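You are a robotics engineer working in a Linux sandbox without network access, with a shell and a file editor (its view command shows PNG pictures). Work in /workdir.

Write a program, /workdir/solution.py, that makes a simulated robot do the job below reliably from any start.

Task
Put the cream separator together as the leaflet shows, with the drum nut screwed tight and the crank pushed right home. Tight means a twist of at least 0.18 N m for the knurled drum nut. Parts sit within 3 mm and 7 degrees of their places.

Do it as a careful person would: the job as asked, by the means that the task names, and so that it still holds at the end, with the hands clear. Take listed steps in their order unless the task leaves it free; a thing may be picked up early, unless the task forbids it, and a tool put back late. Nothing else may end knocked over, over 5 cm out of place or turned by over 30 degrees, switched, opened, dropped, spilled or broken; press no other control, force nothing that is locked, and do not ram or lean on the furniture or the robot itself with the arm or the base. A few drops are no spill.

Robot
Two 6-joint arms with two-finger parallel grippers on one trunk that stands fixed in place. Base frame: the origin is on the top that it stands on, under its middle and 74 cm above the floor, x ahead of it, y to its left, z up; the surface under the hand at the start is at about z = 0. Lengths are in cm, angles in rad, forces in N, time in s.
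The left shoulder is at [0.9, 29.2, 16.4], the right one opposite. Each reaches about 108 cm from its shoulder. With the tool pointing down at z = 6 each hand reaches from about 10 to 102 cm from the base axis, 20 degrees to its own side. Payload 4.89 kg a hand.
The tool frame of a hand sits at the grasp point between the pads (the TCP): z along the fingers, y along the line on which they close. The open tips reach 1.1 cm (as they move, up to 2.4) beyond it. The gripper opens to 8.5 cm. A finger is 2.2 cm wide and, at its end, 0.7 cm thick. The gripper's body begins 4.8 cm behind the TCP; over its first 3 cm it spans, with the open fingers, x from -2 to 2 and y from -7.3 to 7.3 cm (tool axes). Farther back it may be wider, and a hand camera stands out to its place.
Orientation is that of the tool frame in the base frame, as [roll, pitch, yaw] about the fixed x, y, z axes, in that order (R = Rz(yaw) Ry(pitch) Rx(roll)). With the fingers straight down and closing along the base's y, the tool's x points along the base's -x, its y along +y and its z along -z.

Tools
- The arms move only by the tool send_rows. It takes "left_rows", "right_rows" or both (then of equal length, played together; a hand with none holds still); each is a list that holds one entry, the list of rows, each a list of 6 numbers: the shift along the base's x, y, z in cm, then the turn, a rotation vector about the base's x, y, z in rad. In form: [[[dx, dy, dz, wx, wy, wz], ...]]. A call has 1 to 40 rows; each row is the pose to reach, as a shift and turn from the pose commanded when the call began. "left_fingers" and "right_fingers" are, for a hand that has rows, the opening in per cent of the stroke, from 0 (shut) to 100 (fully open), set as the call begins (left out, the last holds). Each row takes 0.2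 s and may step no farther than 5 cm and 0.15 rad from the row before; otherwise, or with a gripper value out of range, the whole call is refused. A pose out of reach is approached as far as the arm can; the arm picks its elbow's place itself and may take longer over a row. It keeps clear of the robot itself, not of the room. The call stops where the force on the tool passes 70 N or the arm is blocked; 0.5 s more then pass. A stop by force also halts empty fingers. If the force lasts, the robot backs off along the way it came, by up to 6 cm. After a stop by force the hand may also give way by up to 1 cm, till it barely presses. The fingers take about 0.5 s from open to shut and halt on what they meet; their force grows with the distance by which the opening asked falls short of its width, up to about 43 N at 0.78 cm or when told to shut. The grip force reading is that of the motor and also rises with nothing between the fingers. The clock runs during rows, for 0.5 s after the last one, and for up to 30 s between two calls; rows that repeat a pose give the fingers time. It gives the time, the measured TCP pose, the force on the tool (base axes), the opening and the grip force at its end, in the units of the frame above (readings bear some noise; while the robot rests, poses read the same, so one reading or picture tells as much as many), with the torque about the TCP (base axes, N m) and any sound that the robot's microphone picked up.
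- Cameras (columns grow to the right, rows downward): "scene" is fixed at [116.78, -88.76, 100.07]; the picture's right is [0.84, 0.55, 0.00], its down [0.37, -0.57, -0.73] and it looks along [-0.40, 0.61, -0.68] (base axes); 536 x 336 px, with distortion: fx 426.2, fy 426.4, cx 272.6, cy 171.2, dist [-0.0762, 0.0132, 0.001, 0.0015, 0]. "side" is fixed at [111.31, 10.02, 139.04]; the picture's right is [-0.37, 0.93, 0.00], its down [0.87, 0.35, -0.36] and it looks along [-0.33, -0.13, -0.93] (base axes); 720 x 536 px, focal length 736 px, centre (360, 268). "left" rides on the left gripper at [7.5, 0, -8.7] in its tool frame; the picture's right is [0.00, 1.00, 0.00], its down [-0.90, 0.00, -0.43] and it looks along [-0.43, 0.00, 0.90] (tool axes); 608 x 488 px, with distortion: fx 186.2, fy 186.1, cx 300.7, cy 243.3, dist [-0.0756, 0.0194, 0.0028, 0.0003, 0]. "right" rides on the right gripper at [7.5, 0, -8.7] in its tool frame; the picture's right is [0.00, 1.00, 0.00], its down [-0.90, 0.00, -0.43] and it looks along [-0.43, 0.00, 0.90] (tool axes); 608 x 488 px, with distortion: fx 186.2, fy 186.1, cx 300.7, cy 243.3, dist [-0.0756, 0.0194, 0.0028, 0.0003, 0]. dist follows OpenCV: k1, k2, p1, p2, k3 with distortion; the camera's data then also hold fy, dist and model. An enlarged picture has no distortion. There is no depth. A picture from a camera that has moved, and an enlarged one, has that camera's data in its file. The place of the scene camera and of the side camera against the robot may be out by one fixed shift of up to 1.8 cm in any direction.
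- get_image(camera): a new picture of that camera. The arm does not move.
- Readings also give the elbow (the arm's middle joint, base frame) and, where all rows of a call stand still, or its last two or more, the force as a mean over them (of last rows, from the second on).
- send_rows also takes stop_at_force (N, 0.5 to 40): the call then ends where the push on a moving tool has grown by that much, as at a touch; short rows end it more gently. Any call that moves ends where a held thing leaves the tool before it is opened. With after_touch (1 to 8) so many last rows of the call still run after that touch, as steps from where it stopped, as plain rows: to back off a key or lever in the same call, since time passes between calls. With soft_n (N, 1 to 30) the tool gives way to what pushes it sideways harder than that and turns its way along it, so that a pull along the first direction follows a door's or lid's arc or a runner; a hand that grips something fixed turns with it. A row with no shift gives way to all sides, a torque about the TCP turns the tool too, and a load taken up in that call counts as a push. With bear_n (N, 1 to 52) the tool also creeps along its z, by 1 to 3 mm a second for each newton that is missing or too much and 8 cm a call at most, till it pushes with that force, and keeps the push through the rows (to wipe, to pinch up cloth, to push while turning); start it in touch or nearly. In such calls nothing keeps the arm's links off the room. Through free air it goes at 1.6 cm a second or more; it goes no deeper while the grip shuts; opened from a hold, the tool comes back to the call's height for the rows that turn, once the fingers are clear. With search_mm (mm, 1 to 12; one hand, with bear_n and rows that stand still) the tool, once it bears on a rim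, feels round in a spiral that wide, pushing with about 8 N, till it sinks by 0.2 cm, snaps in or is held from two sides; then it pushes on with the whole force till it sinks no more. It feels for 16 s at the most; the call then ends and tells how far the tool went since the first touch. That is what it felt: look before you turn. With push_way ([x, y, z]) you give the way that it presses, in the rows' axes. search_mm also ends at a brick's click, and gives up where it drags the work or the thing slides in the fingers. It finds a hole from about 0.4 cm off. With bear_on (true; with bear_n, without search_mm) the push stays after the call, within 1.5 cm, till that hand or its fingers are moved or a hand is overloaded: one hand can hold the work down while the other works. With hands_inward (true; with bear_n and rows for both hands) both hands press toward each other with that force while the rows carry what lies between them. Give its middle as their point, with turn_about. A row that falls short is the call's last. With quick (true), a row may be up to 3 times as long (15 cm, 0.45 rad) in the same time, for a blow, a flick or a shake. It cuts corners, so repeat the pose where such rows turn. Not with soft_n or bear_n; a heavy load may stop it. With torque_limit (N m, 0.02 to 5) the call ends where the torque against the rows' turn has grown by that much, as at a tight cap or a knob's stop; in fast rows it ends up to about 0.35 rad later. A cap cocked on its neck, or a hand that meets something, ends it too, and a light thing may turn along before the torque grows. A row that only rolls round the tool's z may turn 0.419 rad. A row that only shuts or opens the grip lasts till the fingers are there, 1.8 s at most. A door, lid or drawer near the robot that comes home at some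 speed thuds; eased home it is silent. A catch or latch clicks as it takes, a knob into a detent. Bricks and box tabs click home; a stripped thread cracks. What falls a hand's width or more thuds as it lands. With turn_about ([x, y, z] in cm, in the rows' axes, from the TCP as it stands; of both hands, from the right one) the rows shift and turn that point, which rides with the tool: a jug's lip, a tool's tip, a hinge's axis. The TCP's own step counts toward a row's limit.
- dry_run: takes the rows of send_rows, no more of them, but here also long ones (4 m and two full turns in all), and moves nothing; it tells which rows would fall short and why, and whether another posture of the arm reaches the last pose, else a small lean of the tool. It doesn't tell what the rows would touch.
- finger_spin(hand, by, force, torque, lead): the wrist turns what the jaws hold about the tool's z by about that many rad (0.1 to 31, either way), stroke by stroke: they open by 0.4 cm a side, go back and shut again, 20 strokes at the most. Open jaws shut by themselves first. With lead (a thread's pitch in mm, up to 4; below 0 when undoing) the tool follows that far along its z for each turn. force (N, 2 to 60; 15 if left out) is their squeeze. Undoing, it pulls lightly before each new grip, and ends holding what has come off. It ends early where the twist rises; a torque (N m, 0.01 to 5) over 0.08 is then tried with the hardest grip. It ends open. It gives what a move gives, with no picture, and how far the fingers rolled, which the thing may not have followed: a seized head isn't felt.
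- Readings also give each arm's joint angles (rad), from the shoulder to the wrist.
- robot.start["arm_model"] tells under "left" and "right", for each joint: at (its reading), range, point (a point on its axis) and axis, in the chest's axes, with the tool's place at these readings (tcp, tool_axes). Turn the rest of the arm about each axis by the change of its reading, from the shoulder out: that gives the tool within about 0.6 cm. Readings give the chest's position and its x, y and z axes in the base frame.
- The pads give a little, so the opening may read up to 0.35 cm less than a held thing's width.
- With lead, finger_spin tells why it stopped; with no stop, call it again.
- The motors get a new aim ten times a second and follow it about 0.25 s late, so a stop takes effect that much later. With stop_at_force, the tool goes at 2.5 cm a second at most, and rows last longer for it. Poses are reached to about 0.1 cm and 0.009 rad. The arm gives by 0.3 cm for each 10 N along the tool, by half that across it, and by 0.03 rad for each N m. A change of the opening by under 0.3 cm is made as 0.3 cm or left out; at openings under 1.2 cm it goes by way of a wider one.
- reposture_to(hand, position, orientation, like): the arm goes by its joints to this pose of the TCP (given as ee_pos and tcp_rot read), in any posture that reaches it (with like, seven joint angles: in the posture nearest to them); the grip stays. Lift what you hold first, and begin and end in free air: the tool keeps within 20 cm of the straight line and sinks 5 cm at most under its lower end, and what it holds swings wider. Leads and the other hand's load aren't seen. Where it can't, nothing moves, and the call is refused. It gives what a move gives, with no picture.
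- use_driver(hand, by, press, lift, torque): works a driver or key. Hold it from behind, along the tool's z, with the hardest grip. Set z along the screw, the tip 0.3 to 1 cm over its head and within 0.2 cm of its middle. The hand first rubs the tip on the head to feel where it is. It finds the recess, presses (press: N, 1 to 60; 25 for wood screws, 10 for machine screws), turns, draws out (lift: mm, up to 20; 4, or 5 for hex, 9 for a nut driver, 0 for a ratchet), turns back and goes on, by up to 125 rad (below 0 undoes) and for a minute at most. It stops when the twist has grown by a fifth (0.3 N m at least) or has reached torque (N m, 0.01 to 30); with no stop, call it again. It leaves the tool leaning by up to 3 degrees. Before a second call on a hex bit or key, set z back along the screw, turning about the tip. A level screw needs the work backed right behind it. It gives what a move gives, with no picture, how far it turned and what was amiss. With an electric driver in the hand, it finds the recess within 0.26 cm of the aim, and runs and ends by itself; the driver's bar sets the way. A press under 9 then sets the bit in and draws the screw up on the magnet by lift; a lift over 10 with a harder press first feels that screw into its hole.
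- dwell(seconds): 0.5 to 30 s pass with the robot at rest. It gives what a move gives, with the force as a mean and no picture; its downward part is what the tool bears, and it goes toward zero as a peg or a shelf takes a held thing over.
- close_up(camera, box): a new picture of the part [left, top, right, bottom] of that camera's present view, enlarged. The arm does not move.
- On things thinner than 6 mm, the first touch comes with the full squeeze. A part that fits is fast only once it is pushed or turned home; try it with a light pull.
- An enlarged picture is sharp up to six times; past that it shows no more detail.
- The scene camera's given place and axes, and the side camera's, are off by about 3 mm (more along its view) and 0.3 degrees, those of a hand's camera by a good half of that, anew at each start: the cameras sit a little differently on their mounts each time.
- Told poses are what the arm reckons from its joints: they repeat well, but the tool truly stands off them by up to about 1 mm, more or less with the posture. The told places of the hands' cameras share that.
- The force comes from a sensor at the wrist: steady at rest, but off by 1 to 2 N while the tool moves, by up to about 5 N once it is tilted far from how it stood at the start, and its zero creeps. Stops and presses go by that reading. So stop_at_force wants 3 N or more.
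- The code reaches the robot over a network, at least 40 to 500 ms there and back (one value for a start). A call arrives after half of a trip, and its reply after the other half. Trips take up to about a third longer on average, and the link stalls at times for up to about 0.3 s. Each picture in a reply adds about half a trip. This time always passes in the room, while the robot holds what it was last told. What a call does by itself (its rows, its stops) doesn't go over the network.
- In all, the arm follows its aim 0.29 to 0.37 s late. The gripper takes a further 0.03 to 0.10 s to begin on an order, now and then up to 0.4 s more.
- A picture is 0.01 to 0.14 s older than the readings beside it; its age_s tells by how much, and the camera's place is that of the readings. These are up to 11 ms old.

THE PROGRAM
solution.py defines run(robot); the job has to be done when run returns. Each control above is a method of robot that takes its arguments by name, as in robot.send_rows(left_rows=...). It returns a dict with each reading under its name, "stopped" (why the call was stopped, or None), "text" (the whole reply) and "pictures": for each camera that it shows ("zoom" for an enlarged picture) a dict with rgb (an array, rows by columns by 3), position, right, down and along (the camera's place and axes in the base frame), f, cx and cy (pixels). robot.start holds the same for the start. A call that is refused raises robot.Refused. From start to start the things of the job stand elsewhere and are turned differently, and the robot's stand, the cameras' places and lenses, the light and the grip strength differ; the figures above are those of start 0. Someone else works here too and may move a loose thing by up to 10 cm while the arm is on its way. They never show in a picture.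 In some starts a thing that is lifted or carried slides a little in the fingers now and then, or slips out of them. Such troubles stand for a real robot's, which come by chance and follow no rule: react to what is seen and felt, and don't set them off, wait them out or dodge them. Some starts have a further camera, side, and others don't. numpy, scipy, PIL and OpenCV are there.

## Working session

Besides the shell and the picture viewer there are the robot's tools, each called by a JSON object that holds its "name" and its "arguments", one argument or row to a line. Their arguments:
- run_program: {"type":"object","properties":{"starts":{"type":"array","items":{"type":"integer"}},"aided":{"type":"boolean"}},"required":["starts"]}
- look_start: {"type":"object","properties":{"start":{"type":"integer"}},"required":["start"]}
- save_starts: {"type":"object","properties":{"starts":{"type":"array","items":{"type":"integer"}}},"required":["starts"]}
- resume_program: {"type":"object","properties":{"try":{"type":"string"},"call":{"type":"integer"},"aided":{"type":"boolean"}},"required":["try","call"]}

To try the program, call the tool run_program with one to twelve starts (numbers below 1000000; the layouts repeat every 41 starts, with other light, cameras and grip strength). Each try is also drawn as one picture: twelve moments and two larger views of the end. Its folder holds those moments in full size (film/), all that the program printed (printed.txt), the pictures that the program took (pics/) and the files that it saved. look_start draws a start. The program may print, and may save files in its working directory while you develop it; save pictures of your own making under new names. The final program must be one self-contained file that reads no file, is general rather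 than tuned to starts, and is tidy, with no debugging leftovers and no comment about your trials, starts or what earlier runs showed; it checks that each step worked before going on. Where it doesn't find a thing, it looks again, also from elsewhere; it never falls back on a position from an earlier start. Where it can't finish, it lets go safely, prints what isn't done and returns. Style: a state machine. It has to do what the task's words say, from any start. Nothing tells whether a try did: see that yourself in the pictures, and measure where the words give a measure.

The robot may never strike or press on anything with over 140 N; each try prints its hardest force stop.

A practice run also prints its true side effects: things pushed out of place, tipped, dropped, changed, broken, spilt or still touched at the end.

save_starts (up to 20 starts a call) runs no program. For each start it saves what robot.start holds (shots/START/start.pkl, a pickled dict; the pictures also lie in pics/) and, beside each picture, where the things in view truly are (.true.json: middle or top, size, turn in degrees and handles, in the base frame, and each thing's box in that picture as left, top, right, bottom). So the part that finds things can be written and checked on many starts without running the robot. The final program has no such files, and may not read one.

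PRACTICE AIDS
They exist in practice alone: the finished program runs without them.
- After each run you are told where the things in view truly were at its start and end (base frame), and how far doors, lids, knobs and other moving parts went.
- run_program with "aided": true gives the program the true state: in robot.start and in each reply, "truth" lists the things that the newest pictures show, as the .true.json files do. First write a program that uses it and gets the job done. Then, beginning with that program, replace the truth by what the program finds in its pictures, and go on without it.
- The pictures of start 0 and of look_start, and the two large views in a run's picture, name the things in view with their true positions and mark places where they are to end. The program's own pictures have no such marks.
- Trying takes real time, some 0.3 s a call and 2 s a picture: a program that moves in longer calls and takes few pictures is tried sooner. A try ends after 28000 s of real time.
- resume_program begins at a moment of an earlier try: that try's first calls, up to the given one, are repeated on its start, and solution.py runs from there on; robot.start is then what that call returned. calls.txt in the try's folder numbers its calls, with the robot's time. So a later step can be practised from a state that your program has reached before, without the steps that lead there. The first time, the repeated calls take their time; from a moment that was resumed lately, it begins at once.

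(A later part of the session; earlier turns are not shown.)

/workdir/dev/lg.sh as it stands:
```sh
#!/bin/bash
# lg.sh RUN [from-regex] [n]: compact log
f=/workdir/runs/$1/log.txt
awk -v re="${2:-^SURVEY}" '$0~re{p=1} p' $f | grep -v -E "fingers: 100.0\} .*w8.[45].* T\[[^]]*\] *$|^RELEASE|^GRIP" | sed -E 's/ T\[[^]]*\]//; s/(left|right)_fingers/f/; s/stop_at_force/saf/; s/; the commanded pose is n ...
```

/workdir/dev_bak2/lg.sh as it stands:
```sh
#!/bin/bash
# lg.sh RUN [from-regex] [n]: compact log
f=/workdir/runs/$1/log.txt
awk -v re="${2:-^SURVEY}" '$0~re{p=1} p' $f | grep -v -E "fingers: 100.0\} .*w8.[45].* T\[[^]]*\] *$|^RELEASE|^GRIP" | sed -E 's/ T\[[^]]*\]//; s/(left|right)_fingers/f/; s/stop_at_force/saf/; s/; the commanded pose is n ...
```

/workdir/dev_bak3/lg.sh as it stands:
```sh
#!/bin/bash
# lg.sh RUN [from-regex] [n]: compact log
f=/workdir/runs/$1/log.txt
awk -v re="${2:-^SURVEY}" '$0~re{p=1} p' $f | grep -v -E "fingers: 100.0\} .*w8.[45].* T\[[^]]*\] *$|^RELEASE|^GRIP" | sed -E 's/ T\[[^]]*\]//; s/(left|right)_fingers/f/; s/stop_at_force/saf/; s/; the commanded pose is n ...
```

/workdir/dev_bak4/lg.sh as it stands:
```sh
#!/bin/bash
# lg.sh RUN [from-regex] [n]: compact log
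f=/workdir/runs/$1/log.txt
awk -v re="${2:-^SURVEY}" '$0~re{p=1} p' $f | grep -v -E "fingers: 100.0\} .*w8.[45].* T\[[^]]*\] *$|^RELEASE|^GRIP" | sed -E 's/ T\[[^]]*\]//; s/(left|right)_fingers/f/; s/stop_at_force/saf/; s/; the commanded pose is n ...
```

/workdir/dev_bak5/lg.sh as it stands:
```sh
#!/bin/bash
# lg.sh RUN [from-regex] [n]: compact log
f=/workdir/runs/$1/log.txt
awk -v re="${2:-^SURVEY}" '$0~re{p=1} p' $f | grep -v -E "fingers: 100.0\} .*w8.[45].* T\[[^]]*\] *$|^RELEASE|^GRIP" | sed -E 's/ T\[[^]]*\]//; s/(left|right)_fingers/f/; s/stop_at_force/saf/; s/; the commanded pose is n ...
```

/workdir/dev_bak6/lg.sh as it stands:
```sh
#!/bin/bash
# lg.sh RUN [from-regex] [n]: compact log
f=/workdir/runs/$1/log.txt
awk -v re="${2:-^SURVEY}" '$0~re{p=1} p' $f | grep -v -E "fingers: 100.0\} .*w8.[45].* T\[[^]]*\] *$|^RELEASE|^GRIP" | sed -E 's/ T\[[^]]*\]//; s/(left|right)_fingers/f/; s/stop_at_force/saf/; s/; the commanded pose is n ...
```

```bash
cd /workdir/dev; W=210 ./lg.sh 042_start56 "^CHOOSE seal" 190 | tail -90 | grep -v "^ c[0-9]*  {f" | cut -c1-250 | head -60; grep -n -i "seal\|RAISED\|_RIM" b_table.py b_parts.py; grep -h "^TIP\|^seal:" ../runs/042_start*/log.txt | cut -c1-40 | uniq -c | head -0; for d in ../runs/042_start* ../runs/039_start*; do echo $d $(grep -c "^TIP" $d/log.txt) $(grep -c "^seal: the fingers missed" $d/log.txt); done
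```

```text
HUNT seal right t=438 c157
 locate L4 seal cpu3: 
CHOOSE seal right t=454 c163
 plan right cost 4.10 lean 45 [46.76,-35.75,4.99] j [-0.6,0.2,2.3,2.0,0.9,0.8] cpu 0.0
SEARCH seal right t=454 c163
 recheck drum nut moved [-0.24,-0.05,-0.03] 0.73; brass cone moved [-0.27,0.03,0.06] 0.57; stopper gone 0.35
 locate L5 seal cpu10: 
 locate L6 seal cpu14: [53.32,9.6,16.7] y127 t78.8 0.41 err [23.2,23.6,16.2] t180; [54.82,8.81,12.91] y-53 t78.9 0.37 err [24.7,22.8,12.4] t180; [48.65,2.98,19.75] y128 t89.0 0.00 err [18.2,16.8,19.2] t180
 fit seal s0.24 n619 d[-0.44,-0.87,-2.33] -> [52.88,8.73,14.37] y128 t75.4 err [22.73,22.75,13.92] t180 #35
 fit seal s0.24 n619 d[0.0,0.0,0.0] -> [52.88,8.73,14.37] y128 t75.4 err [22.73,22.75,13.92] t180 #36
 fit seal s0.27 n619 d[0.45,-0.13,-1.78] -> [53.33,8.6,12.59] y123 t74.6 err [23.18,22.61,12.14] t180 #37
 fit seal s0.27 n620 d[0.0,0.0,0.0] -> [53.33,8.6,12.59] y123 t74.6 err [23.18,22.61,12.14] t180 #38
 fit seal s0.25 n619 d[-1.39,-0.21,-0.48] -> [53.43,8.6,12.43] y-59 t74.4 err [23.28,22.61,11.98] t180 #39
 fit seal s0.24 n621 d[0.0,0.0,0.0] -> [53.43,8.6,12.43] y-59 t74.4 err [23.28,22.61,11.98] t180 #40
seal: not found
 missing ['seal','stopper']
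INSPECT seal left t=533 c196
 fit machine s0.48 n2277 d[0.3,-0.06,-0.03] -> [52.19,5.81,0.01] y-53 t0.0  #41
 onlook 1 [-1.08,0.87,-0.86] s0.46 n572 cpu0.1
 fit seal s0.39 n466 d[0.0,0.02,-0.3] -> [52.19,5.84,7.31] y-53 t2.5 err [21.89,19.75,7.01] t180 #42
 fit seal s0.40 n466 d[0.0,0.03,-0.8] -> [52.19,5.84,7.31] y-53 t2.5 err [21.89,19.75,7.01] t180 #43
 fit seal s0.40 n486 d[0.01,0.05,-1.13] -> [52.2,5.87,7.48] y-53 t1.4 err [21.9,19.76,7.18] t180 #44
 fit machine s0.62 n3245 d[0.0,0.0,0.0] -> [52.19,5.81,0.01] y-53 t0.0  #45
 fit machine s0.62 n3215 d[0.0,0.0,0.0] -> [52.19,5.81,0.01] y-53 t0.0  #46
 fit seal s0.40 n457 d[0.0,0.02,-0.6] -> [52.19,5.84,7.31] y-53 t2.9 err [21.89,19.75,7.01] t180 #47
 fit seal s0.35 n802 d[0.0,0.0,0.0] -> [52.19,5.84,7.31] y-53 t2.9 err [21.89,19.75,7.01] t180 #48
 fit seal s0.40 n456 d[0.0,0.03,-1.2] -> [52.19,5.84,7.31] y-54 t2.9 err [21.89,19.75,7.01] t180 #49
 fit seal s0.35 n801 d[0.0,0.0,0.0] -> [52.19,5.84,7.31] y-54 t2.9 err [21.89,19.75,7.01] t180 #50
 fit seal s0.19 n735 d[0.11,-0.2,-0.03] -> [52.3,5.61,9.08] y-47 t9.3 err [22.02,19.48,8.77] t180 #51
 fit seal s0.17 n807 d[0.0,0.0,0.0] -> [52.3,5.61,9.08] y-47 t9.3 err [22.02,19.48,8.77] t180 #52
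 fit seal s0.19 n735 d[0.12,-0.2,-0.63] -> [52.31,5.62,9.08] y-53 t9.3 err [22.03,19.49,8.78] t180 #53
 fit seal s0.17 n806 d[0.0,0.0,0.0] -> [52.31,5.62,9.08] y-53 t9.3 err [22.03,19.49,8.78] t180 #54
 fit seal s0.15 n735 d[-0.0,-0.08,-0.94] -> [52.19,5.74,9.37] y-53 t8.0 err [21.9,19.62,9.07] t180 #55
 fit seal s0.12 n807 d[0.0,0.0,0.0] -> [52.19,5.74,9.37] y-53 t8.0 err [21.9,19.62,9.07] t180 #56
 fit seal s0.12 n738 d[0.05,0.05,-0.87] -> [52.24,5.87,10.04] y-52 t6.5 err [21.94,19.75,9.74] t180 #57
 fit seal s0.11 n803 d[0.0,0.0,0.0] -> [52.24,5.87,10.04] y-52 t6.5 err [21.94,19.75,9.74] t180 #58
 fit seal s0.13 n744 d[0.08,0.16,-1.25] -> [52.27,5.98,10.26] y-49 t15.5 err [21.95,19.83,9.95] t180 #59
 fit seal s0.12 n804 d[0.0,0.0,0.0] -> [52.27,5.98,10.26] y-49 t15.5 err [21.95,19.83,9.95] t180 #60
 fit seal s0.07 n760 d[0.15,0.02,-1.18] -> [52.34,5.84,10.93] y-53 t7.8 err [22.01,19.74,10.63] t180 #61
 fit seal s0.06 n806 d[0.0,0.0,0.0] -> [52.34,5.84,10.93] y-53 t7.8 err [22.01,19.74,10.63] t180 #62
 fit seal s0.03 n799 d[0.24,0.25,-0.04] -> [52.43,6.06,12.67] y-53 t12.3 err [22.16,19.94,12.37] t180 #63
 fit seal s0.03 n805 d[0.0,0.0,0.0] -> [52.43,6.06,12.67] y-53 t12.3 err [22.16,19.94,12.37] t180 #64
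 fit seal s0.05 n810 d[0.26,0.39,0.12] -> [52.45,6.2,13.44] y-53 t14.8 err [22.2,20.1,13.13] t180 #65
 fit seal s0.05 n810 d[0.0,0.0,0.0] -> [52.45,6.2,13.44] y-53 t14.8 err [22.2,20.1,13.13] t180 #66
 fit seal s0.05 n811 d[0.18,0.34,0.21] -> [52.37,6.15,14.13] y-49 t10.9 err [22.06,20.09,13.82] t180 #67
 fit seal s0.05 n810 d[0.0,0.0,0.0] -> [52.37,6.15,14.13] y-49 t10.9 err [22.06,20.09,13.82] t180 #68
 fit seal s0.05 n808 d[0.12,0.35,-0.25] -> [52.31,6.17,14.26] y-51 t14.5 err [22.0,20.12,13.96] t180 #69
 fit seal s0.05 n810 d[0.0,0.0,0.0] -> [52.31,6.17,14.26] y-51 t14.5 err [22.0,20.12,13.96] t180 #70
 fit seal s0.05 n807 d[-0.03,0.07,-0.01] -> [52.16,5.89,15.11] y-53 t11.7 err [21.9,19.81,14.8] t180 #71
 fit seal s0.04 n807 d[0.0,0.0,0.0] -> [52.16,5.89,15.11] y-53 t11.7 err [21.9,19.81,14.8] t180 #72
 fit seal s0.04 n805 d[0.06,-0.28,-0.12] -> [52.25,5.54,15.59] y-52 t5.4 err [21.96,19.45,15.29] t180 #73
 fit seal s0.04 n804 d[0.0,0.0,0.0] -> [52.25,5.54,15.59] y-52 t5.4 err [21.96,19.45,15.29] t180 #74
 fit seal s0.04 n804 d[0.04,-0.3,-0.7] -> [52.23,5.51,15.62] y-52 t5.6 err [21.94,19.43,15.31] t180 #75
 fit seal s0.04 n805 d[0.0,0.0,0.0] -> [52.23,5.51,15.62] y-52 t5.6 err [21.94,19.43,15.31] t180 #76
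seal: it isn't in its place
HUNT seal left t=554 c203
 recheck brass cone moved [0.32,-0.03,-0.06] 0.60
 locate L7 seal cpu8: [56.36,7.23,8.22] y99 t85.5 0.17 err [26.3,21.2,7.7] t180
CHOOSE seal left t=571 c209
 plan left cost 4.10 lean 45 [46.76,-35.75,4.99] j [-0.6,0.2,2.3,2.0,0.9,0.8] cpu 0.0
b_table.py:78:seal = Part("seal", SEAL, "red", grips=[Grip(**WALL, spins=range(0, 360, 30))])
b_table.py:79:RAISED_WALL = [Grip(**WALL, spins=(0,)), Grip(**WALL, spins=(-15, 15), cost=0.5)]
b_table.py:80:ON_RIM = [Grip((3.42, 0, 0.5), 0, [(0, 0)], spins=(0,), gap=0), Grip((0, 3.82, 0.5), 0, [(0, 0)], spins=(-90,), gap=0)]
b_table.py:81:BEHIND_RIM = [Grip((-4.05, 0, 0), 0, [(0, 0)], spins=(0,), gap=0), Grip((0, -4.45, 0), 0, [(0, 0)], spins=(-90,), gap=0)]
b_table.py:84:BY_RIM = Grip((0, 0, 0), 5.2, CORNERS, (0, *SLANTS), cost=2, drop=0.55)
b_table.py:86:    Grip((0, 0, 0), 5.2, [(0, 0.78)], drop=0.55), Grip((0, 0, 1.35), 2.6, [(0, 0.4)], ask=2.2, cost=1), BY_RIM])
b_table.py:87:brass_cone = Part("brass cone", BRASS_CONE, "brass", rights=65, grips=[Grip((0, 0, 1.85), 2.0, [(0, 0.35)]), BY_RIM])
b_table.py:113:REVERSIBLE = [seal, nut]  # either way up
b_table.py:137:    over_shaft(seal, 7.6),
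b_parts.py:61:SEAL = Shape(Lathe([(2.54, 0), (3.05, 0), (3.05, 0.4), (2.54, 0.4), (2.54, 0)]))
b_parts.py:91:PEDESTAL = Shape(Lathe([(2.64, 0.8), (2.64, 1.7), (2.08, 1.7), (2.08, 2.1), (0, 2.1)]))  # the seal's, at the tray's origin
../runs/042_start42 4 0
../runs/042_start46 1 0
../runs/042_start50 1 0
../runs/042_start51 1 1
../runs/042_start53 3 0
../runs/042_start54 2 0
../runs/042_start56 4 2
../runs/042_start57 1 0
../runs/042_start58 0 0
../runs/042_start59 1 1
../runs/039_start1 2 0
../runs/039_start10 1 0
../runs/039_start11 1 1
../runs/039_start14 2 0
../runs/039_start2 1 0
../runs/039_start4 7 0
../runs/039_start5 1 0
../runs/039_start6 3 1
../runs/039_start8 2 1
../runs/039_start9 1 0
```

```bash
cd /workdir/runs/042_start56; python3 ../../dev/ut.py /tmp/a.png 3 0.7 o014_* o016_* o018_* o029_* o030_* o031_*
```

```text
(no output)
```

View /tmp/a.png

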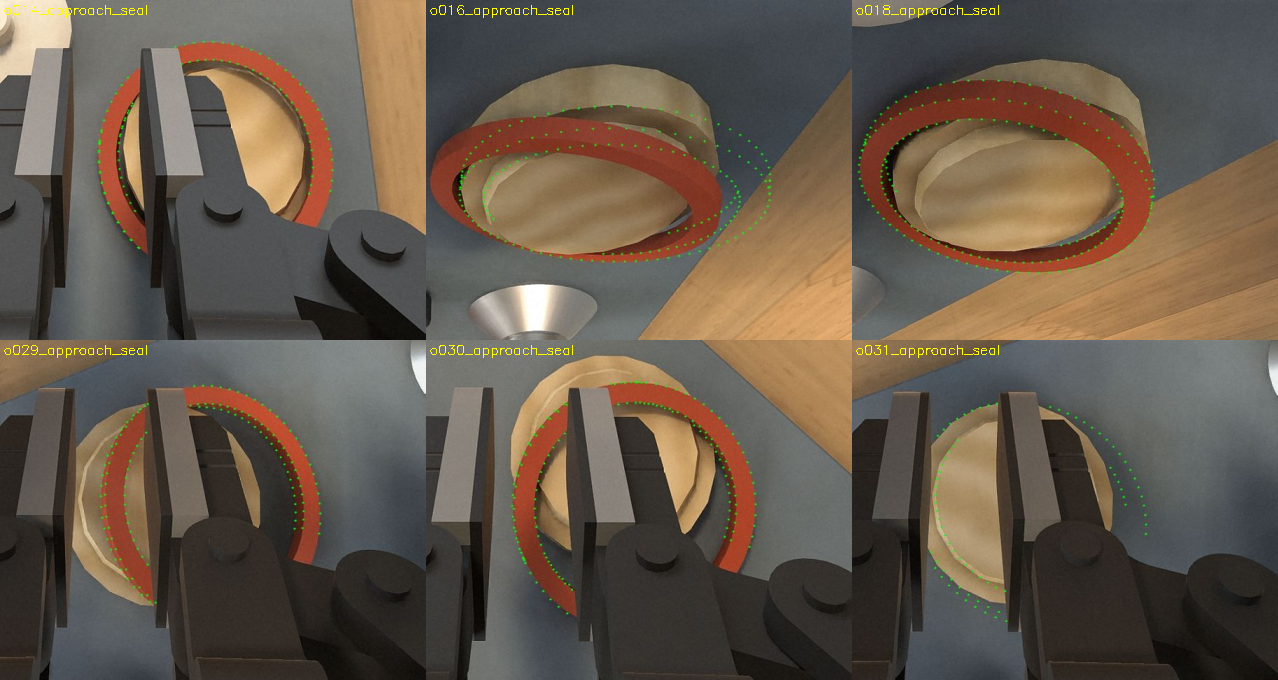

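```bash
cd /workdir/dev; sed -n 1,149p b_table.py; sed -n 52,66p b_parts.py
```

```text
class Grip:
    """A way to hold a part: the point between the pads, and the part's width there.

    The fingers close along the x of frame (the part's own, if left out). They and the point are turned about its z
    by one of spins, and lean about the closing line to either side by one of leans. bites tell where on the pads
    the point may lie: how far from their middle line and from their ends. gap is the room left on each side when
    they are open, ask the opening that is asked to hold the part. The hand comes and goes along its fingers, unless
    the grip is plumb. Fingers that stand out under the part let it go short of its place, by drop.
    """

    def __init__(self, point, width, bites, leans=(0,), spins=range(0, 180, 15), gap=0.5, ask=0.0, cost=0.0,
                 frame=Pose(), plumb=False, drop=0.0):
        self.point, self.width, self.frame, self.plumb = np.array(point, float), width, frame, plumb
        self.bites = sorted({(side * aside, deep) for aside, deep in bites for side in (-1, 1)})
        self.leans, self.spins = np.radians(np.union1d(leans, np.negative(leans))), np.radians(spins)
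        self.open, self.ask, self.cost, self.drop = min(width + 2 * gap, 8.5), ask, cost, drop

    def way_out(self, tool):
        return Z if self.plumb else -tool.axis

    def holds(self):
        """Each pose of the tool in the part's frame, with what it costs."""
        found = []
        for spin, lean, flip, (aside, deep) in itertools.product(self.spins, self.leans, (1, -1), self.bites):
            R = turn(Z * spin) @ turn(X * lean) @ np.c_[flip * Y, flip * X, -Z]
            tool = Pose(turn(Z * spin) @ self.point - R @ [aside, 0, tip_reach(self.width) - deep], R)
            found.append((self.cost + abs(lean) + 0.4 * abs(aside), self.frame @ tool))
        return found


class Part:
    """A kind of thing: its shape and colour, how it is wont to rest, and its grips.

    tilts are its turns about its own x as it is wont to lie, rests the turns in which to put it down, best first.
    From a tilt of up to rights it falls upright by itself. period is the turn about its axis that leaves it looking
    the same (0 for a turned part). A thing with a round core is found by that core first.
    """

    def __init__(self, name, shape, colour="plain", grips=(), count=1, tilts=(0,), rests=(np.eye(3),), rights=0,
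                 period=0.0, cored=False):
        self.name, self.shape, self.colour, self.grips, self.count = name, shape, colour, grips, count
        self.tilts, self.rests, self.rights, self.period = np.radians(tilts), rests, np.radians(rights), period
        self.core = Shape(shape.pieces[0]) if cored else None

    def at_rest(self, R):
        """Whether the part lies in one of its rests with these axes."""
        return any(R[2] @ rest[2] > 0.97 if self.period else abs(R[2, 2] - rest[2, 2]) < 0.03 for rest in self.rests)


FULL = 2 * np.pi
SLANTS = (15, 30, 45, 55, 65, 80, 95, 110, 125)
LYING = turn(X * np.pi / 2)
ON_SOCKET = turn(-Y * np.arctan2(4.85, 1.5))  # the crank stands on its socket's mouth and its arm's end
CORNERS = [(0, 0.8), (0.55, 0.55), (0.8, 0.3)]


def by_tube(height):
    """The grip on a spout's tube, which leaves it at this height."""
    return Grip((0, 0, 2.9), 1.3, CORNERS[:2], (20, 35, 50, 70, 90), range(0, 180, 30), cost=3,
                frame=Pose((4.2, 0, height), swing(Z, (4.95, 0, -0.55))))


stand = Part("stand", STAND, "any", period=FULL, cored=True)
tray = Part("tray", TRAY, period=FULL)
mat = Part("mat", MAT, period=np.pi)
leaflet = Part("leaflet", LEAFLET, period=FULL)
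tub = Part("tub", TUB, period=np.pi)
pedestal = Part("pedestal", PEDESTAL)
FIXTURES = [tray, mat, leaflet, tub, pedestal]

drum = Part("drum bottom", DRUM, tilts=(0, 40, 107), rights=15, grips=[
    Grip((0, 0, 8.3), 1.2, [(0, 1.5)]), Grip((0, 0, 5.5), 1.2, CORNERS[:2], SLANTS, cost=0.5),
    Grip((0, 0, 1.65), 6.2, CORNERS[:2], SLANTS[2:], cost=2)])
WALL = dict(point=(2.82, 0, 0.06), width=0.5, bites=[(1.1, 0)], leans=(45,), gap=0.4, plumb=True, drop=0.4)
seal = Part("seal", SEAL, "red", grips=[Grip(**WALL, spins=range(0, 360, 30))])
RAISED_WALL = [Grip(**WALL, spins=(0,)), Grip(**WALL, spins=(-15, 15), cost=0.5)]
ON_RIM = [Grip((3.42, 0, 0.5), 0, [(0, 0)], spins=(0,), gap=0), Grip((0, 3.82, 0.5), 0, [(0, 0)], spins=(-90,), gap=0)]
BEHIND_RIM = [Grip((-4.05, 0, 0), 0, [(0, 0)], spins=(0,), gap=0), Grip((0, -4.45, 0), 0, [(0, 0)], spins=(-90,), gap=0)]
distributor = Part("distributor", DISTRIBUTOR, rights=40, grips=[
    Grip((0, 0, 3.5), 1.7, [(0, 1.2)]), Grip((0, 0, 3.0), 1.7, CORNERS, SLANTS, cost=0.5)])
BY_RIM = Grip((0, 0, 0), 5.2, CORNERS, (0, *SLANTS), cost=2, drop=0.55)
disc = Part("cone disc", DISC, count=7, rights=70, grips=[
    Grip((0, 0, 0), 5.2, [(0, 0.78)], drop=0.55), Grip((0, 0, 1.35), 2.6, [(0, 0.4)], ask=2.2, cost=1), BY_RIM])
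brass_cone = Part("brass cone", BRASS_CONE, "brass", rights=65, grips=[Grip((0, 0, 1.85), 2.0, [(0, 0.35)]), BY_RIM])
hood = Part("hood", HOOD, rights=40, grips=[
    Grip((0, 0, 3.2), 6.0, [(0, 1.0)]), Grip((0, 0, 5.9), 3.0, [(0, 0.35)], cost=1),
    Grip((0, 0, 3.0), 6.0, [(0, 0.8)], SLANTS, cost=1)])
nut = Part("drum nut", NUT, "brass", rights=62, grips=[
    Grip((0, 0, 0.6), 2.9, [(0, 0.35)]), Grip((0, 0, 0.55), 2.9, CORNERS[1:], SLANTS, cost=2)])
steel_spout = Part("steel spout", STEEL_SPOUT, rights=50, period=FULL, cored=True, grips=[
    Grip((0, 0, 5.35), 7.9, [(0, 0.28)]), by_tube(3.5)])
cream_spout = Part("cream spout", CREAM_SPOUT, rights=50, period=FULL, cored=True, grips=[
    Grip((0, 0, 5.45), 4.85, [(0, 0.5)]), Grip((0, 0, 5.45), 4.85, CORNERS[2:], SLANTS[:5], cost=2), by_tube(2.6)])
chamber = Part("float chamber", CHAMBER, rights=45, grips=[Grip((0, 0, 2.2), 5.8, [(0, 0.8)], (0, *SLANTS))])
TO_POUR = Grip((0, 0, 2.2), 5.8, [(0, 1.2)], (62, 70))
milk_float = Part("float", FLOAT, rights=70, grips=[
    Grip((0, 0, 1.55), 1.2, [(0, 0.38)], gap=0.3), Grip((0, 0, 0.5), 4.4, CORNERS, (0, *SLANTS), cost=2)])
tank = Part("tank", TANK, rights=70, grips=[
    Grip((0, 0, 2.0), 1.8, [(0, 0.7)]), Grip((0, 0, 2.0), 1.8, CORNERS[1:2], (15, 30), cost=1),
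    Grip((0, 0, 0.3), 6.7, CORNERS[2:], (110, 125), cost=2)])
stopper = Part("stopper", STOPPER, "dark", tilts=(90,), rests=[LYING], period=np.pi, grips=[
    Grip((0, 0, 6.9), 3.4, [(0, 0.45), (0.75, 0.35), (0.8, 0.25)], (0, *SLANTS[:-1]), (0,), gap=0.4),
    *[Grip((0, 0, z), 1.0, [(0, 0.35), (0.8, 0.25)], SLANTS[:-1], (0,), gap=0.4, cost=0.5) for z in (2.5, 3.5, 4.5)],
    Grip((0, 0, 6.9), 1.14, [(0, 0.5)], spins=(90,), cost=0.3)])
crank = Part("crank", CRANK, "red", tilts=(90, -90), rests=[ON_SOCKET, LYING, LYING.T], period=FULL, grips=[
    Grip((0, -1.4, 0), 2.0, [(0, 0.7)], range(10, 65, 10), (90,)),
    *[Grip((1.95, 0, z), 0.9, [(0.7, 0.4), (0.4, 0.6)], (45, 55, 65), (0,), gap=0.35, cost=1) for z in (-2.3, -2.7)],
    *[Grip((0, 0, z), 2.0, CORNERS[:2], range(30, 155, 15), (0,), frame=Pose((2.4, 0, -5), ALONG_X)) for z in (2.0, 3.0)],
    Grip((1.2, 0, 0), 2.4, CORNERS[:2], range(45, 140, 15), (0,), cost=1)])
REVERSIBLE = [seal, nut]  # either way up


class Step:
    """One step of the leaflet: where a part sits in the stand's frame, and how it gets there.

    It comes along way from a distance of travel, takes hold at a distance of mouth and is let go at a distance of
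    drop. It is then pressed with press, and the wrist must be free to turn clockwise by sweep.
    """

    def __init__(self, part, place, travel, mouth, yaw=0.0, way=Z, drop=0.0, press=0.0, sweep=0.0):
        self.part, self.seat = part, upright(place, np.radians(yaw))
        self.travel, self.mouth, self.way, self.drop, self.press, self.sweep = travel, mouth, way, drop, press, sweep


SHAFT_TOP = 15.6  # of the seated drum bottom


def over_shaft(part, height, mouth=SHAFT_TOP, **how):
    return Step(part, Z * height, SHAFT_TOP + 0.7 - height, mouth - height, **how)


STEPS = [
    Step(drum, Z * 5.8, 1.8, 0.9, sweep=2.0),
    over_shaft(seal, 7.6),
    over_shaft(distributor, 8.0),
    *[over_shaft(disc, 8.1 + 0.5 * k, 11.4, drop=0.3 * (k == 0)) for k in range(disc.count)],
    over_shaft(brass_cone, 11.6, 14.35),
    over_shaft(hood, 8.0, 9.45, press=10),
    over_shaft(nut, 14.35, drop=0.9, sweep=4.0),
    Step(steel_spout, Z * 5.9, 10.5, 0.7, yaw=195, press=8),
    Step(cream_spout, Z * 11.0, 5.4, 0.7, yaw=280, press=8),
    Step(chamber, Z * 16.1, 1.6, 0.7, press=8),
    Step(milk_float, Z * 17.1, 3.0, 2.3),
    Step(tank, Z * 18.6, 1.8, 0.8, press=8),
    Step(stopper, Z * 19.6, 2.6, 1.6, press=5),
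    Step(crank, (8.8, 0, SHAFT_LEVEL), 3.0, 2.1, way=X, drop=1.2)]
    Block((-0.5, -0.5, SEAT_LEVEL), (0.5, 0.5, 6.7)),
    Block((8.6, -0.5, SHAFT_LEVEL - 0.5), (SHAFT_END, 0.5, SHAFT_LEVEL + 0.5)),
    Lathe([(0, 5.6), (2.8, 5.9), (2.8, 8.4), (0, 8.8)], Pose((0, 0, SHAFT_LEVEL), ALONG_X)),
    Block((5.75, -1.77, 1.4), (8.45, 1.77, 5.4)),
    Block((-6.4, -6.2, 0.2), (8.8, 6.2, 1.35), trim=1.8))
DRUM = Shape(
    Lathe([(0, 1.5), (3.1, 1.5), (3.1, 1.8), (2.47, 1.8), (2.47, 2.02), (2.3, 2.2), (0.6, 2.2), (0.6, 9.62),
           (0.48, 9.8), (0, 9.8)]),
    Block((-1.27, -1.27, 0), (1.27, 1.27, 1.5)))
SEAL = Shape(Lathe([(2.54, 0), (3.05, 0), (3.05, 0.4), (2.54, 0.4), (2.54, 0)]))
DISTRIBUTOR = Shape(Lathe([(0.76, 0), (2.15, 0), (2.15, 0.08), (0.97, 1.2), (0.85, 1.2), (0.85, 4.5), (0.77, 4.6),
                           (0.64, 4.6), (0.64, 0.12), (0.76, 0)]))
DISC = Shape(Lathe([(2.36, 0), (2.6, 0), (1.3, 1.28), (1.3, 1.42), (1.14, 1.61), (0.915, 1.61), (0.915, 1.22),
                    (1.22, 1.22), (2.36, 0)]))
BRASS_CONE = Shape(Lathe([(2.36, 0), (2.6, 0), (1.31, 1.27), (1.31, 1.42), (1.0, 1.42), (1.0, 2.2), (0.66, 2.2),
```

```bash
cd /workdir/runs; for d in 042_start* 039_start*; do echo "== $d"; awk '/^CHOOSE seal/{p=1} /^CHOOSE distributor/{p=0} p' $d/log.txt | awk '/fit seal/{f=$0} /plan/{pl=$0} /^GRIP/{g=1; print f; print pl} g&&/fingers: 0.0/{print; g=0} /^AIM/{a=1} a&&/fit seal/{print; a=0}' | sed -E 's/ T\[[^]]*\]//; s/, /,/g; s/^ +/ /; s/ j \[.*//; s/ d\[[^]]*\]//; s/ F\[.*//; s/\{.*\}//; s/ #[0-9]+//' | tr '\n' '|' | cut -c1-700; echo; done
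```

```text
== 042_start42
 fit seal s0.70 n340 -> [33.44,-18.57,1.63] y179 t15.7 err [-0.09,0.08,0.02] t16| plan left cost 5.05 lean 32 [30.31,-19.05,3.91]| c125   -> [30.26,-19.03,3.89] w0.41| fit seal s0.65 n249 -> [49.42,14.85,16.89] y-168 t3.8 err [-0.1,0.04,-0.01] t3|

== 042_start46
 fit seal s0.66 n174 -> [39.69,-30.45,1.56] y-60 t14.1 err [-0.08,0.11,-0.04] t16| plan left cost 5.25 lean 45 [38.58,-27.79,4.79]| c87   -> [38.61,-27.79,4.79] w0.47| fit seal s0.65 n115 -> [49.6,0.6,16.81] y105 t2.0 err [-0.01,0.1,0.0] t2|

== 042_start50
 fit seal s0.75 n216 -> [44.62,-34.87,1.66] y60 t15.8 err [-0.14,0.07,0.05] t16| plan right cost 4.49 lean 45 [43.1,-37.3,4.96]| c88   -> [43.12,-37.32,4.97] w0.44| fit seal s0.62 n236 -> [60.09,1.52,16.38] y151 t8.0 err [-0.08,0.0,-0.02] t8|

== 042_start51
 fit seal s0.74 n209 -> [43.79,-40.17,1.62] y180 t15.3 err [0.14,-0.07,0.02] t15| plan right cost 4.18 lean 45 [46.43,-41.31,4.91]| c86   -> [46.4,-41.27,4.97] w0.00| fit seal s0.73 n241 -> [43.74,-40.13,1.48] y180 t14.9 err [0.19,-0.02,-0.12] t16| plan right cost 4.43 lean 45 [46.55,-39.49,4.85]| c96   -> [46.57,-39.53,4.86] w0.48| fit seal s0.31 n258 -> [56.91,-2.29,16.37] y43 t5.5 err [0.1,0.0,0.17] t11| fit seal s0.65 n270 -> [56.74,-2.48,16.81] y45 t0.2 err [0.14,0.02,-0.09] t1|

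== 042_start53
 fit seal s0.77 n313 -> [35.57,-22.79,1.55] y-81 t13.8 err [-0.11,-0.04,-0.06] t16| plan right cost 3.45 lean 34 [38.69,-23.13,3.87]| c150   -> [38.71,-23.14,3.92] w0.43| fit seal s0.73 n156 -> [44.69,7.27,16.9] y-69 t3.3 err [-0.11,0.08,-0.0] t2|

== 042_start54
 fit seal s0.74 n219 -> [34.45,-24.73,1.63] y119 t15.8 err [-0.01,-0.1,0.02] t16| plan right cost 4.86 lean 45 [33.03,-27.23,4.94]| c100   -> [33.04,-27.21,4.95] w0.43| fit seal s0.23 n181 -> [44.04,9.58,16.78] y-135 t7.1 err [0.02,-0.0,0.78] t15| fit seal s0.77 n196 -> [44.01,9.5,16.88] y-136 t4.3 err [-0.07,0.01,-0.02] t4|

== 042_start56
 fit seal s0.71 n376 -> [44.56,-34.85,1.69] y178 t15.9 err [-0.09,0.08,0.08] t16| plan right cost 4.91 lean 45 [42.53,-36.86,5.01]| c102   -> [42.49,-36.91,5.02] w0.00| fit seal s0.69 n281 -> [44.66,-33.94,1.7] y43 t16.5 err [-0.12,0.01,0.09] t16| plan right cost 5.75 lean 45 [44.55,-36.8,5.04]| c139   -> [44.52,-36.86,5.08] w0.00|

== 042_start57
 fit seal s0.71 n226 -> [45.13,-39.88,1.62] y59 t14.1 err [-0.02,-0.07,0.01] t15| plan right cost 5.00 lean 45 [42.74,-41.51,4.84]| c86   -> [42.72,-41.5,4.85] w0.43| fit seal s0.57 n183 -> [56.38,-4.61,16.56] y-119 t4.3 err [-0.01,-0.1,0.06] t4|

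== 042_start58

== 042_start59
 fit seal s0.70 n85 -> [34.65,-25.43,1.91] y-30 t16.4 err [-0.2,-0.05,0.3] t16| plan left cost 3.70 lean 45 [31.8,-25.15,5.24]| c91   -> [31.81,-25.18,5.2] w0.00| fit seal s0.78 n234 -> [34.78,-25.37,1.58] y-30 t13.9 err [-0.07,0.02,-0.03] t14| plan left cost 5.45 lean 45 [31.93,-24.94,4.79]| c101   -> [31.99,-25.0,4.74] w0.49| fit seal s0.75 n318 -> [43.84,16.76,16.34] y-169 t8.2 err [-0.04,-0.03,0.04] t8|

== 039_start1
 fit seal s0.63 n216 -> [33.91,-20.27,1.65] y121 t14.5 err [-0.04,-0.15,-0.05] t17| plan right cost 4.61 lean 45 [36.79,-20.39,4.9]| c98   -> [36.79,-20.4,4.85] w0.38| fit seal s0.74 n228 -> [49.57,14.38,16.77] y33 t3.0 err [-0.02,-0.23,-0.03] t3|

== 039_start10
 fit seal s0.67 n222 -> [44.56,-39.96,1.69] y60 t13.8 err [-0.2,-0.03,0.09] t16| plan right cost 4.38 lean 45 [42.79,-42.24,4.91]| c86   -> [42.74,-42.26,4.91] w0.40| fit seal s0.75 n261 -> [56.21,-2.39,16.47] y-160 t6.7 err [-0.08,-0.07,-0.04] t6|

== 039_start11
 fit seal s0.51 n146 -> [38.84,-20.68,1.59] y-120 t24.5 err [-0.12,0.07,-0.02] t16| plan right cost 3.44 lean 45 [41.35,-19.61,5.3]| c85   -> [41.37,-19.56,5.34] w0.00| fit seal s0.76 n246 -> [38.82,-20.71,1.59] y-121 t15.4 err [-0.12,0.06,-0.02] t16| plan right cost 4.92 lean 45 [41.35,-19.35,4.9]| c95   -> [41.38,-19.35,4.95] w0.44| fit seal s0.70 n124 -> [47.53,19.84,16.64] y72 t3.9 err [-0.08,0.04,0.04] t4|

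== 039_start14
 fit seal s0.68 n231 -> [44.78,-19.77,1.54] y30 t15.1 err [0.02,0.06,-0.07] t16| plan right cost 5.14 lean 45 [43.14,-22.14,4.87]| c97   -> [43.13,-22.13,4.91] w0.40| fit seal s0.68 n351 -> [55.27,12.16,16.77] y-131 t1.7 err [-0.04,0.16,-0.03] t2|

== 039_start2
 fit seal s0.70 n194 -> [44.06,-19.79,1.71] y120 t15.4 err [0.02,0.04,0.1] t16| plan right cost 4.06 lean 45 [46.72,-20.88,5.0]| c108   -> [46.73,-20.84,5.06] w0.40| fit seal s0.73 n148 -> [57.21,10.96,16.39] y30 t6.0 err [-0.0,0.05,-0.01] t6|

== 039_start4
 fit seal s0.60 n220 -> [43.69,-34.93,1.8] y180 t15.8 err [-0.16,0.07,0.19] t16| plan right cost 3.70 lean 45 [46.4,-33.98,5.11]| c170   -> [46.39,-33.97,5.05] w0.38| fit seal s0.71 n270 -> [51.25,2.24,16.35] y48 t4.8 err [-0.06,-0.07,-0.05] t5|

== 039_start5
 fit seal s0.62 n208 -> [39.26,-29.81,1.61] y120 t13.2 err [0.04,-0.07,0.0] t16| plan right cost 4.90 lean 45 [41.23,-31.94,4.8]| c90   -> [41.24,-31.97,4.74] w0.45| fit seal s0.62 n261 -> [49.34,0.31,16.64] y-142 t0.3 err [0.04,0.11,-0.06] t1|

== 039_start6
 fit seal s0.55 n195 -> [44.74,-34.87,1.44] y60 t17.7 err [-0.01,0.06,-0.27] t1| plan right cost 3.98 lean 45 [42.9,-37.04,5.12]| c87   -> [42.93,-37.05,5.03] w0.00| fit seal s0.77 n399 -> [43.83,-34.49,1.66] y150 t16.0 err [-0.01,0.15,0.05] t16| plan right cost 4.51 lean 45 [46.25,-36.02,4.98]| c121   -> [46.25,-36.05,4.89] w0.45| fit seal s0.74 n300 -> [60.51,0.74,16.7] y73 t4.0 err [-0.01,0.04,0.0] t4|

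== 039_start8
 fit seal s0.79 n183 -> [40.17,-29.54,1.66] y120 t16.8 err [-0.08,-0.01,0.05] t16| plan right cost 5.37 lean 45 [42.63,-30.97,5.04]| c88   -> [42.66,-30.97,5.07] w0.00| fit seal s0.81 n367 -> [39.96,-29.46,1.65] y121 t11.2 err [-0.17,-0.04,-0.05] t11| plan right cost 6.98 lean 45 [42.21,-31.32,4.74]| c97   -> [42.24,-31.34,4.74] w0.44| fit seal s0.76 n212 -> [40.37,-29.33,1.53] y90 t15.7 err [-0.14,-0.08,-0.08] t16| plan right cost 5.18 lean 45 [41.21,-32.07,4.92]| c133   -> [41.19,-32.0,4.96] w0.44| fit seal s0.66 n206 -> [57.44,13.49,16.42] y-164 t8.4 err [-0.13,-0.09,0.02] t9|

== 039_start9
 fit seal s0.74 n244 -> [44.79,-34.87,1.61] y-6 t15.6 err [0.14,0.06,0.0] t16| plan right cost 4.52 lean 45 [43.26,-37.3,4.92]| c103   -> [43.28,-37.27,4.94] w0.40| fit seal s0.71 n264 -> [60.6,1.59,16.56] y151 t4.1 err [0.11,0.07,-0.04] t4|
```

```bash
cd /workdir/dev; W=200 ./lg.sh 042_start42 "^CHOOSE float right|^CHOOSE float left" 75 | grep -v "fit machine s[0-9.]* n[0-9]* d\[0.0,0.0,0.0\]" | cut -c1-200; echo ......; W=200 ./lg.sh 042_start42 "^REVIEW" 12
```

```text
CHOOSE float right t=1491 c470
 plan right cost 1.19 lean 1 [42.8,-20.25,4.57] j [0.2,0.1,2.3,2.4,1.6,0.5] cpu 0.6
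APPROACH float right t=1491 c470
 c471  {f: 21.18} -> [42.88,-20.34,8.86] w1.77 F[1.1,0.8,0.6]  
 fit float s0.59 n267 d[0.03,0.21,-0.15] -> [42.75,-20.0,0.84] y0 t0.1 err [0.06,-0.0,0.04] t0 #199
 fit float s0.59 n267 d[0.0,0.0,0.0] -> [42.76,-20.01,0.8] y0 t0.0 err [0.07,-0.01,0.0] t0 #200
 plan right cost 1.29 lean 0 [42.76,-20.01,4.39] j [0.2,0.1,2.3,2.4,1.6,-0.3] cpu 0.7
 c473  {f: 21.18} -> [42.78,-19.96,6.21] w1.77 F[0.7,0.5,1.1]  
 c474  {saf: 4.0} -> [42.75,-20.0,4.38] w1.77 F[0.4,0.5,1.2]  
 c475  {f: 0.0} -> [42.75,-20.0,4.38] w1.21 F[0.4,0.5,1.2]  
CARRY float right t=1509 c476
 plan right cost 1.27 lean 0 [49.4,14.79,20.81] j [0.7,0.5,1.2,1.8,1.6,-0.4] cpu 0.4
AIM float right t=1514 c477
 fit machine s0.47 n636 d[-0.01,-0.05,0.01] -> [49.41,14.75,0.14] y11 t0.0  #201
 onlook 1 [1.06,0.04,0.44] s0.47 n418 cpu0.3
 fit float s0.50 n298 d[0.01,-0.11,0.19] -> [49.44,14.67,20.93] y33 t1.9 err [0.03,-0.05,0.23] t0 #202
INSERT float right t=1514 c480
 c481  {saf: 4.0} -> [49.44,14.93,20.72] w1.21 F[0.2,0.5,1.5] load [49.41,14.74,17.33] y33 t0.1 
 c482  {f: 21.18} -> [49.44,14.93,20.71] w1.77 F[0.3,0.7,1.0] load [49.41,14.74,17.32] y33 t0.1 
CHECK float right t=1525 c483
 fit machine s0.52 n441 d[0.02,0.04,-0.09] -> [49.43,14.8,0.05] y10 t0.0  #203
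 onlook 1 [1.11,0.05,0.65] s0.43 n490 cpu0.3
 fit float s0.47 n335 d[0.01,-0.03,-0.0] -> [49.45,14.77,17.15] y10 t0.2 err [0.05,0.07,0.05] t0 #204
 fit float s0.47 n336 d[0.01,-0.03,-0.49] -> [49.44,14.76,17.16] y10 t0.2 err [0.05,0.07,0.06] t0 #205
 fit float s0.47 n338 d[0.01,-0.03,-0.98] -> [49.44,14.76,17.17] y10 t0.2 err [0.05,0.06,0.07] t0 #206
CHOOSE tank right t=1525 c485
 plan right cost 3.51 lean 28 [36.59,49.7,4.82] j [1.1,1.1,0.8,2.4,1.6,0.0] cpu 7.1
APPROACH tank right t=1525 c485
 c486  {f: 32.94} -> [35.07,46.84,10.99] w2.75 F[2.1,-1.2,1.5]  
 fit tank s0.52 n276 d[0.68,0.38,-0.24] -> [37.45,50.34,0.68] y3 t0.2  #209
 fit tank s0.47 n284 d[0.05,0.07,-0.07] -> [37.44,50.31,0.73] y3 t0.0  #210
 plan right cost 3.77 lean 30 [37.23,49.9,4.69] j [1.1,1.1,0.8,2.4,1.6,0.0] cpu 4.5
 c488  {f: 32.94} -> [36.26,47.9,8.61] w2.75 F[1.7,-1.6,1.7]  
 c489  {saf: 4.0} -> [37.26,49.94,5.16] w2.75 F[1.7,-1.5,2.2]  the right upper arm leant on something,up to 43 N | hardest press of base,trunk or arm so far: 43 N
 c490  {saf: 5.0} -> [37.26,49.86,4.75] w2.75 F[1.9,-1.5,1.7]  the right upper arm leant on something,up to 50 N | hardest press of base,trunk or arm so far: 50 N
 c491  {f: 0.0} -> [37.25,49.89,4.73] w1.80 F[2.0,-1.5,1.7]  the right upper arm leant on something,up to 54 N | hardest press of base,trunk or arm so far: 53 N
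 c492  {} -> [37.13,49.8,6.78] w1.80 F[1.9,-1.4,0.1] load [37.31,50.2,2.85] y3 t0.3 the right upper arm leant on something,up to 53 N | hardest press of base,trunk or arm so far: 53 N
CARRY tank right t=1555 c492
 c493  {} -> [49.18,14.47,24.73] w1.80 F[1.6,-1.0,0.8] load [49.47,14.82,20.8] y-12 t0.1 the right upper arm leant on something,up to 14 N | hardest press of base,trunk or arm so far: 53 N
 plan right cost 0.35 lean 30 [49.14,14.44,22.58] j [0.7,0.3,1.7,2.6,1.5,-0.1] cpu 0.4
AIM tank right t=1561 c493
 fit machine s0.45 n516 d[-0.03,-0.08,0.04] -> [49.41,14.72,0.09] y10 t0.0  #211
 onlook 1 [1.1,0.09,0.52] s0.50 n292 cpu0.3
 fit tank s0.32 n307 d[0.06,0.09,0.38] -> [49.53,14.91,21.18] y-14 t1.8  #212
 fit tank s0.32 n311 d[0.06,0.14,0.97] -> [49.53,14.96,21.17] y-15 t2.3  #213
 fit tank s0.13 n414 d[-0.3,-0.27,-0.25] -> [48.88,14.22,20.69] y-14 t13.6  #214
 fit tank s0.24 n323 d[-0.23,-0.28,0.26] -> [49.56,14.89,21.0] y-12 t4.2  #215
 fit tank s0.12 n372 d[-0.21,-0.13,0.09] -> [49.26,14.69,19.69] y-13 t6.4  #216
 fit tank s0.10 n413 d[-0.02,-0.03,-0.0] -> [48.72,13.99,20.62] y-13 t18.4  #217
 fit tank s0.06 n452 d[0.17,0.23,0.12] -> [50.42,15.91,20.35] y-14 t23.7  #218
INSERT tank right t=1561 c496
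 c497  {saf: 4.0} -> [49.13,14.4,22.63] w1.80 F[1.2,-0.9,2.5] load [49.41,14.78,19.07] y-14 t0.3 hardest press of base,trunk or arm so far: 53 N
 c498  {bear_n: 8.0,search_mm: 3.0} -> [49.38,14.28,22.55] w1.77 F[1.4,-0.9,8.6] load [49.67,14.66,18.99] y-15 t0.4 the right tool went since the first touch: [0.24,-0.11,-0.07] | hardest press of bas
 c499  {saf: 6.0} -> [49.34,14.27,22.55] w1.77 F[2.0,-0.1,3.2] load [49.6,14.64,18.99] y-13 t0.1 hardest press of base,trunk or arm so far: 53 N
 c500  {bear_n: 8.0} -> [49.36,14.27,22.55] w1.77 F[0.7,-0.1,5.6] load [49.61,14.63,18.98] y-13 t0.3 hardest press of base,trunk or arm so far: 53 N
 c501  {f: 32.94} -> [49.35,14.27,22.54] w2.81 F[1.5,-0.8,2.0] load [49.6,14.63,18.97] y-13 t0.3 hardest press of base,trunk or arm so far: 53 N
 c502  {} -> [47.86,12.38,26.73] w2.81 F[1.6,-0.8,1.6]  hardest press of base,trunk or arm so far: 53 N
CHECK tank right t=1594 c502
 fit machine s0.62 n185 d[0.02,-0.18,0.02] -> [49.42,14.54,0.1] y12 t0.0  #219
 onlook 1 [1.12,0.16,0.49] s0.54 n255 cpu0.3
 fit tank s0.30 n514 d[0.12,-0.05,0.09] -> [49.54,14.49,18.79] y12 t1.5  #220
 fit tank s0.31 n513 d[0.1,-0.17,-0.34] -> [49.52,14.37,18.86] y12 t1.9  #221
 fit tank s0.31 n513 d[0.1,-0.17,-0.83] -> [49.52,14.37,18.87] y12 t1.9  #222
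CHOOSE stopper right t=1594 c504
 plan right cost 2.51 lean 58 [45.46,-16.49,3.38] j [0.1,0.6,1.7,1.4,1.1,0.3] cpu 2.4
APPROACH stopper right t=1594 c504
 c505  {f: 49.41} -> [48.84,-18.14,5.72] w4.20 F[0.2,-1.9,-0.5]  hardest press of base,trunk or arm so far: 53 N
 fit stopper s0.56 n147 d[-0.0,0.26,-0.06] -> [38.1,-12.55,1.33] y63 t89.9 err [0.04,0.05,-0.06] t89 #225
 c507  {} -> [47.51,-8.92,5.71] w4.20 F[-3.7,1.7,0.2]  hardest press of base,trunk or arm so far: 53 N
 fit stopper s0.55 n303 d[0.02,-0.01,0.05] -> [38.11,-12.55,1.38] y63 t90.0 err [0.05,0.03,-0.02] t89 #226
 plan right cost 3.46 lean 60 [45.48,-16.34,3.1] j [0.0,0.6,1.7,1.4,1.1,0.3] cpu 4.9
......
REVIEW  right t=2671 c769
 c770  {f: 100.0} -> [63.25,12.77,25.7] w8.52 F[-0.6,-0.3,1.2]  hardest press of base,trunk or arm so far: 53 N
 c771  {f: 100.0} -> [52.15,13.59,33.06] w8.52 F[-0.7,0.1,1.9]  hardest press of base,trunk or arm so far: 53 N
 c773  {f: 100.0} -> [52.1,13.55,33.03] w8.52 F[-0.7,0.2,1.9]  hardest press of base,trunk or arm so far: 53 N
 c775  {f: 100.0} -> [52.09,13.58,33.15] w8.52 F[-0.7,0.4,1.4]  hardest press of base,trunk or arm so far: 53 N
 fit machine s0.42 n1509 d[0.35,0.27,-0.05] -> [49.6,14.95,-0.07] y10 t0.0  #311
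 fit steel spout s0.40 n19 d[0.03,-0.02,-0.01] -> [49.63,14.92,5.82] y-155 t0.1  #312
 fit cream spout s0.76 n32 d[-0.0,-0.0,0.0] -> [49.6,14.94,10.93] y-69 t0.1  #313
 fit tank s0.51 n922 d[0.02,0.02,-0.0] -> [49.62,14.97,18.52] y10 t1.0  #314
 fit stopper s0.39 n243 d[0.03,-0.18,0.06] -> [49.63,14.77,19.59] y17 t2.7 err [0.12,-0.11,-0.16] t6 #315
 fit crank s0.51 n143 d[-0.01,-0.03,-0.06] -> [58.26,16.41,7.37] y11 t1.3 err [0.15,0.1,-0.1] t2 #316
FINISH  right t=2696 c776
```

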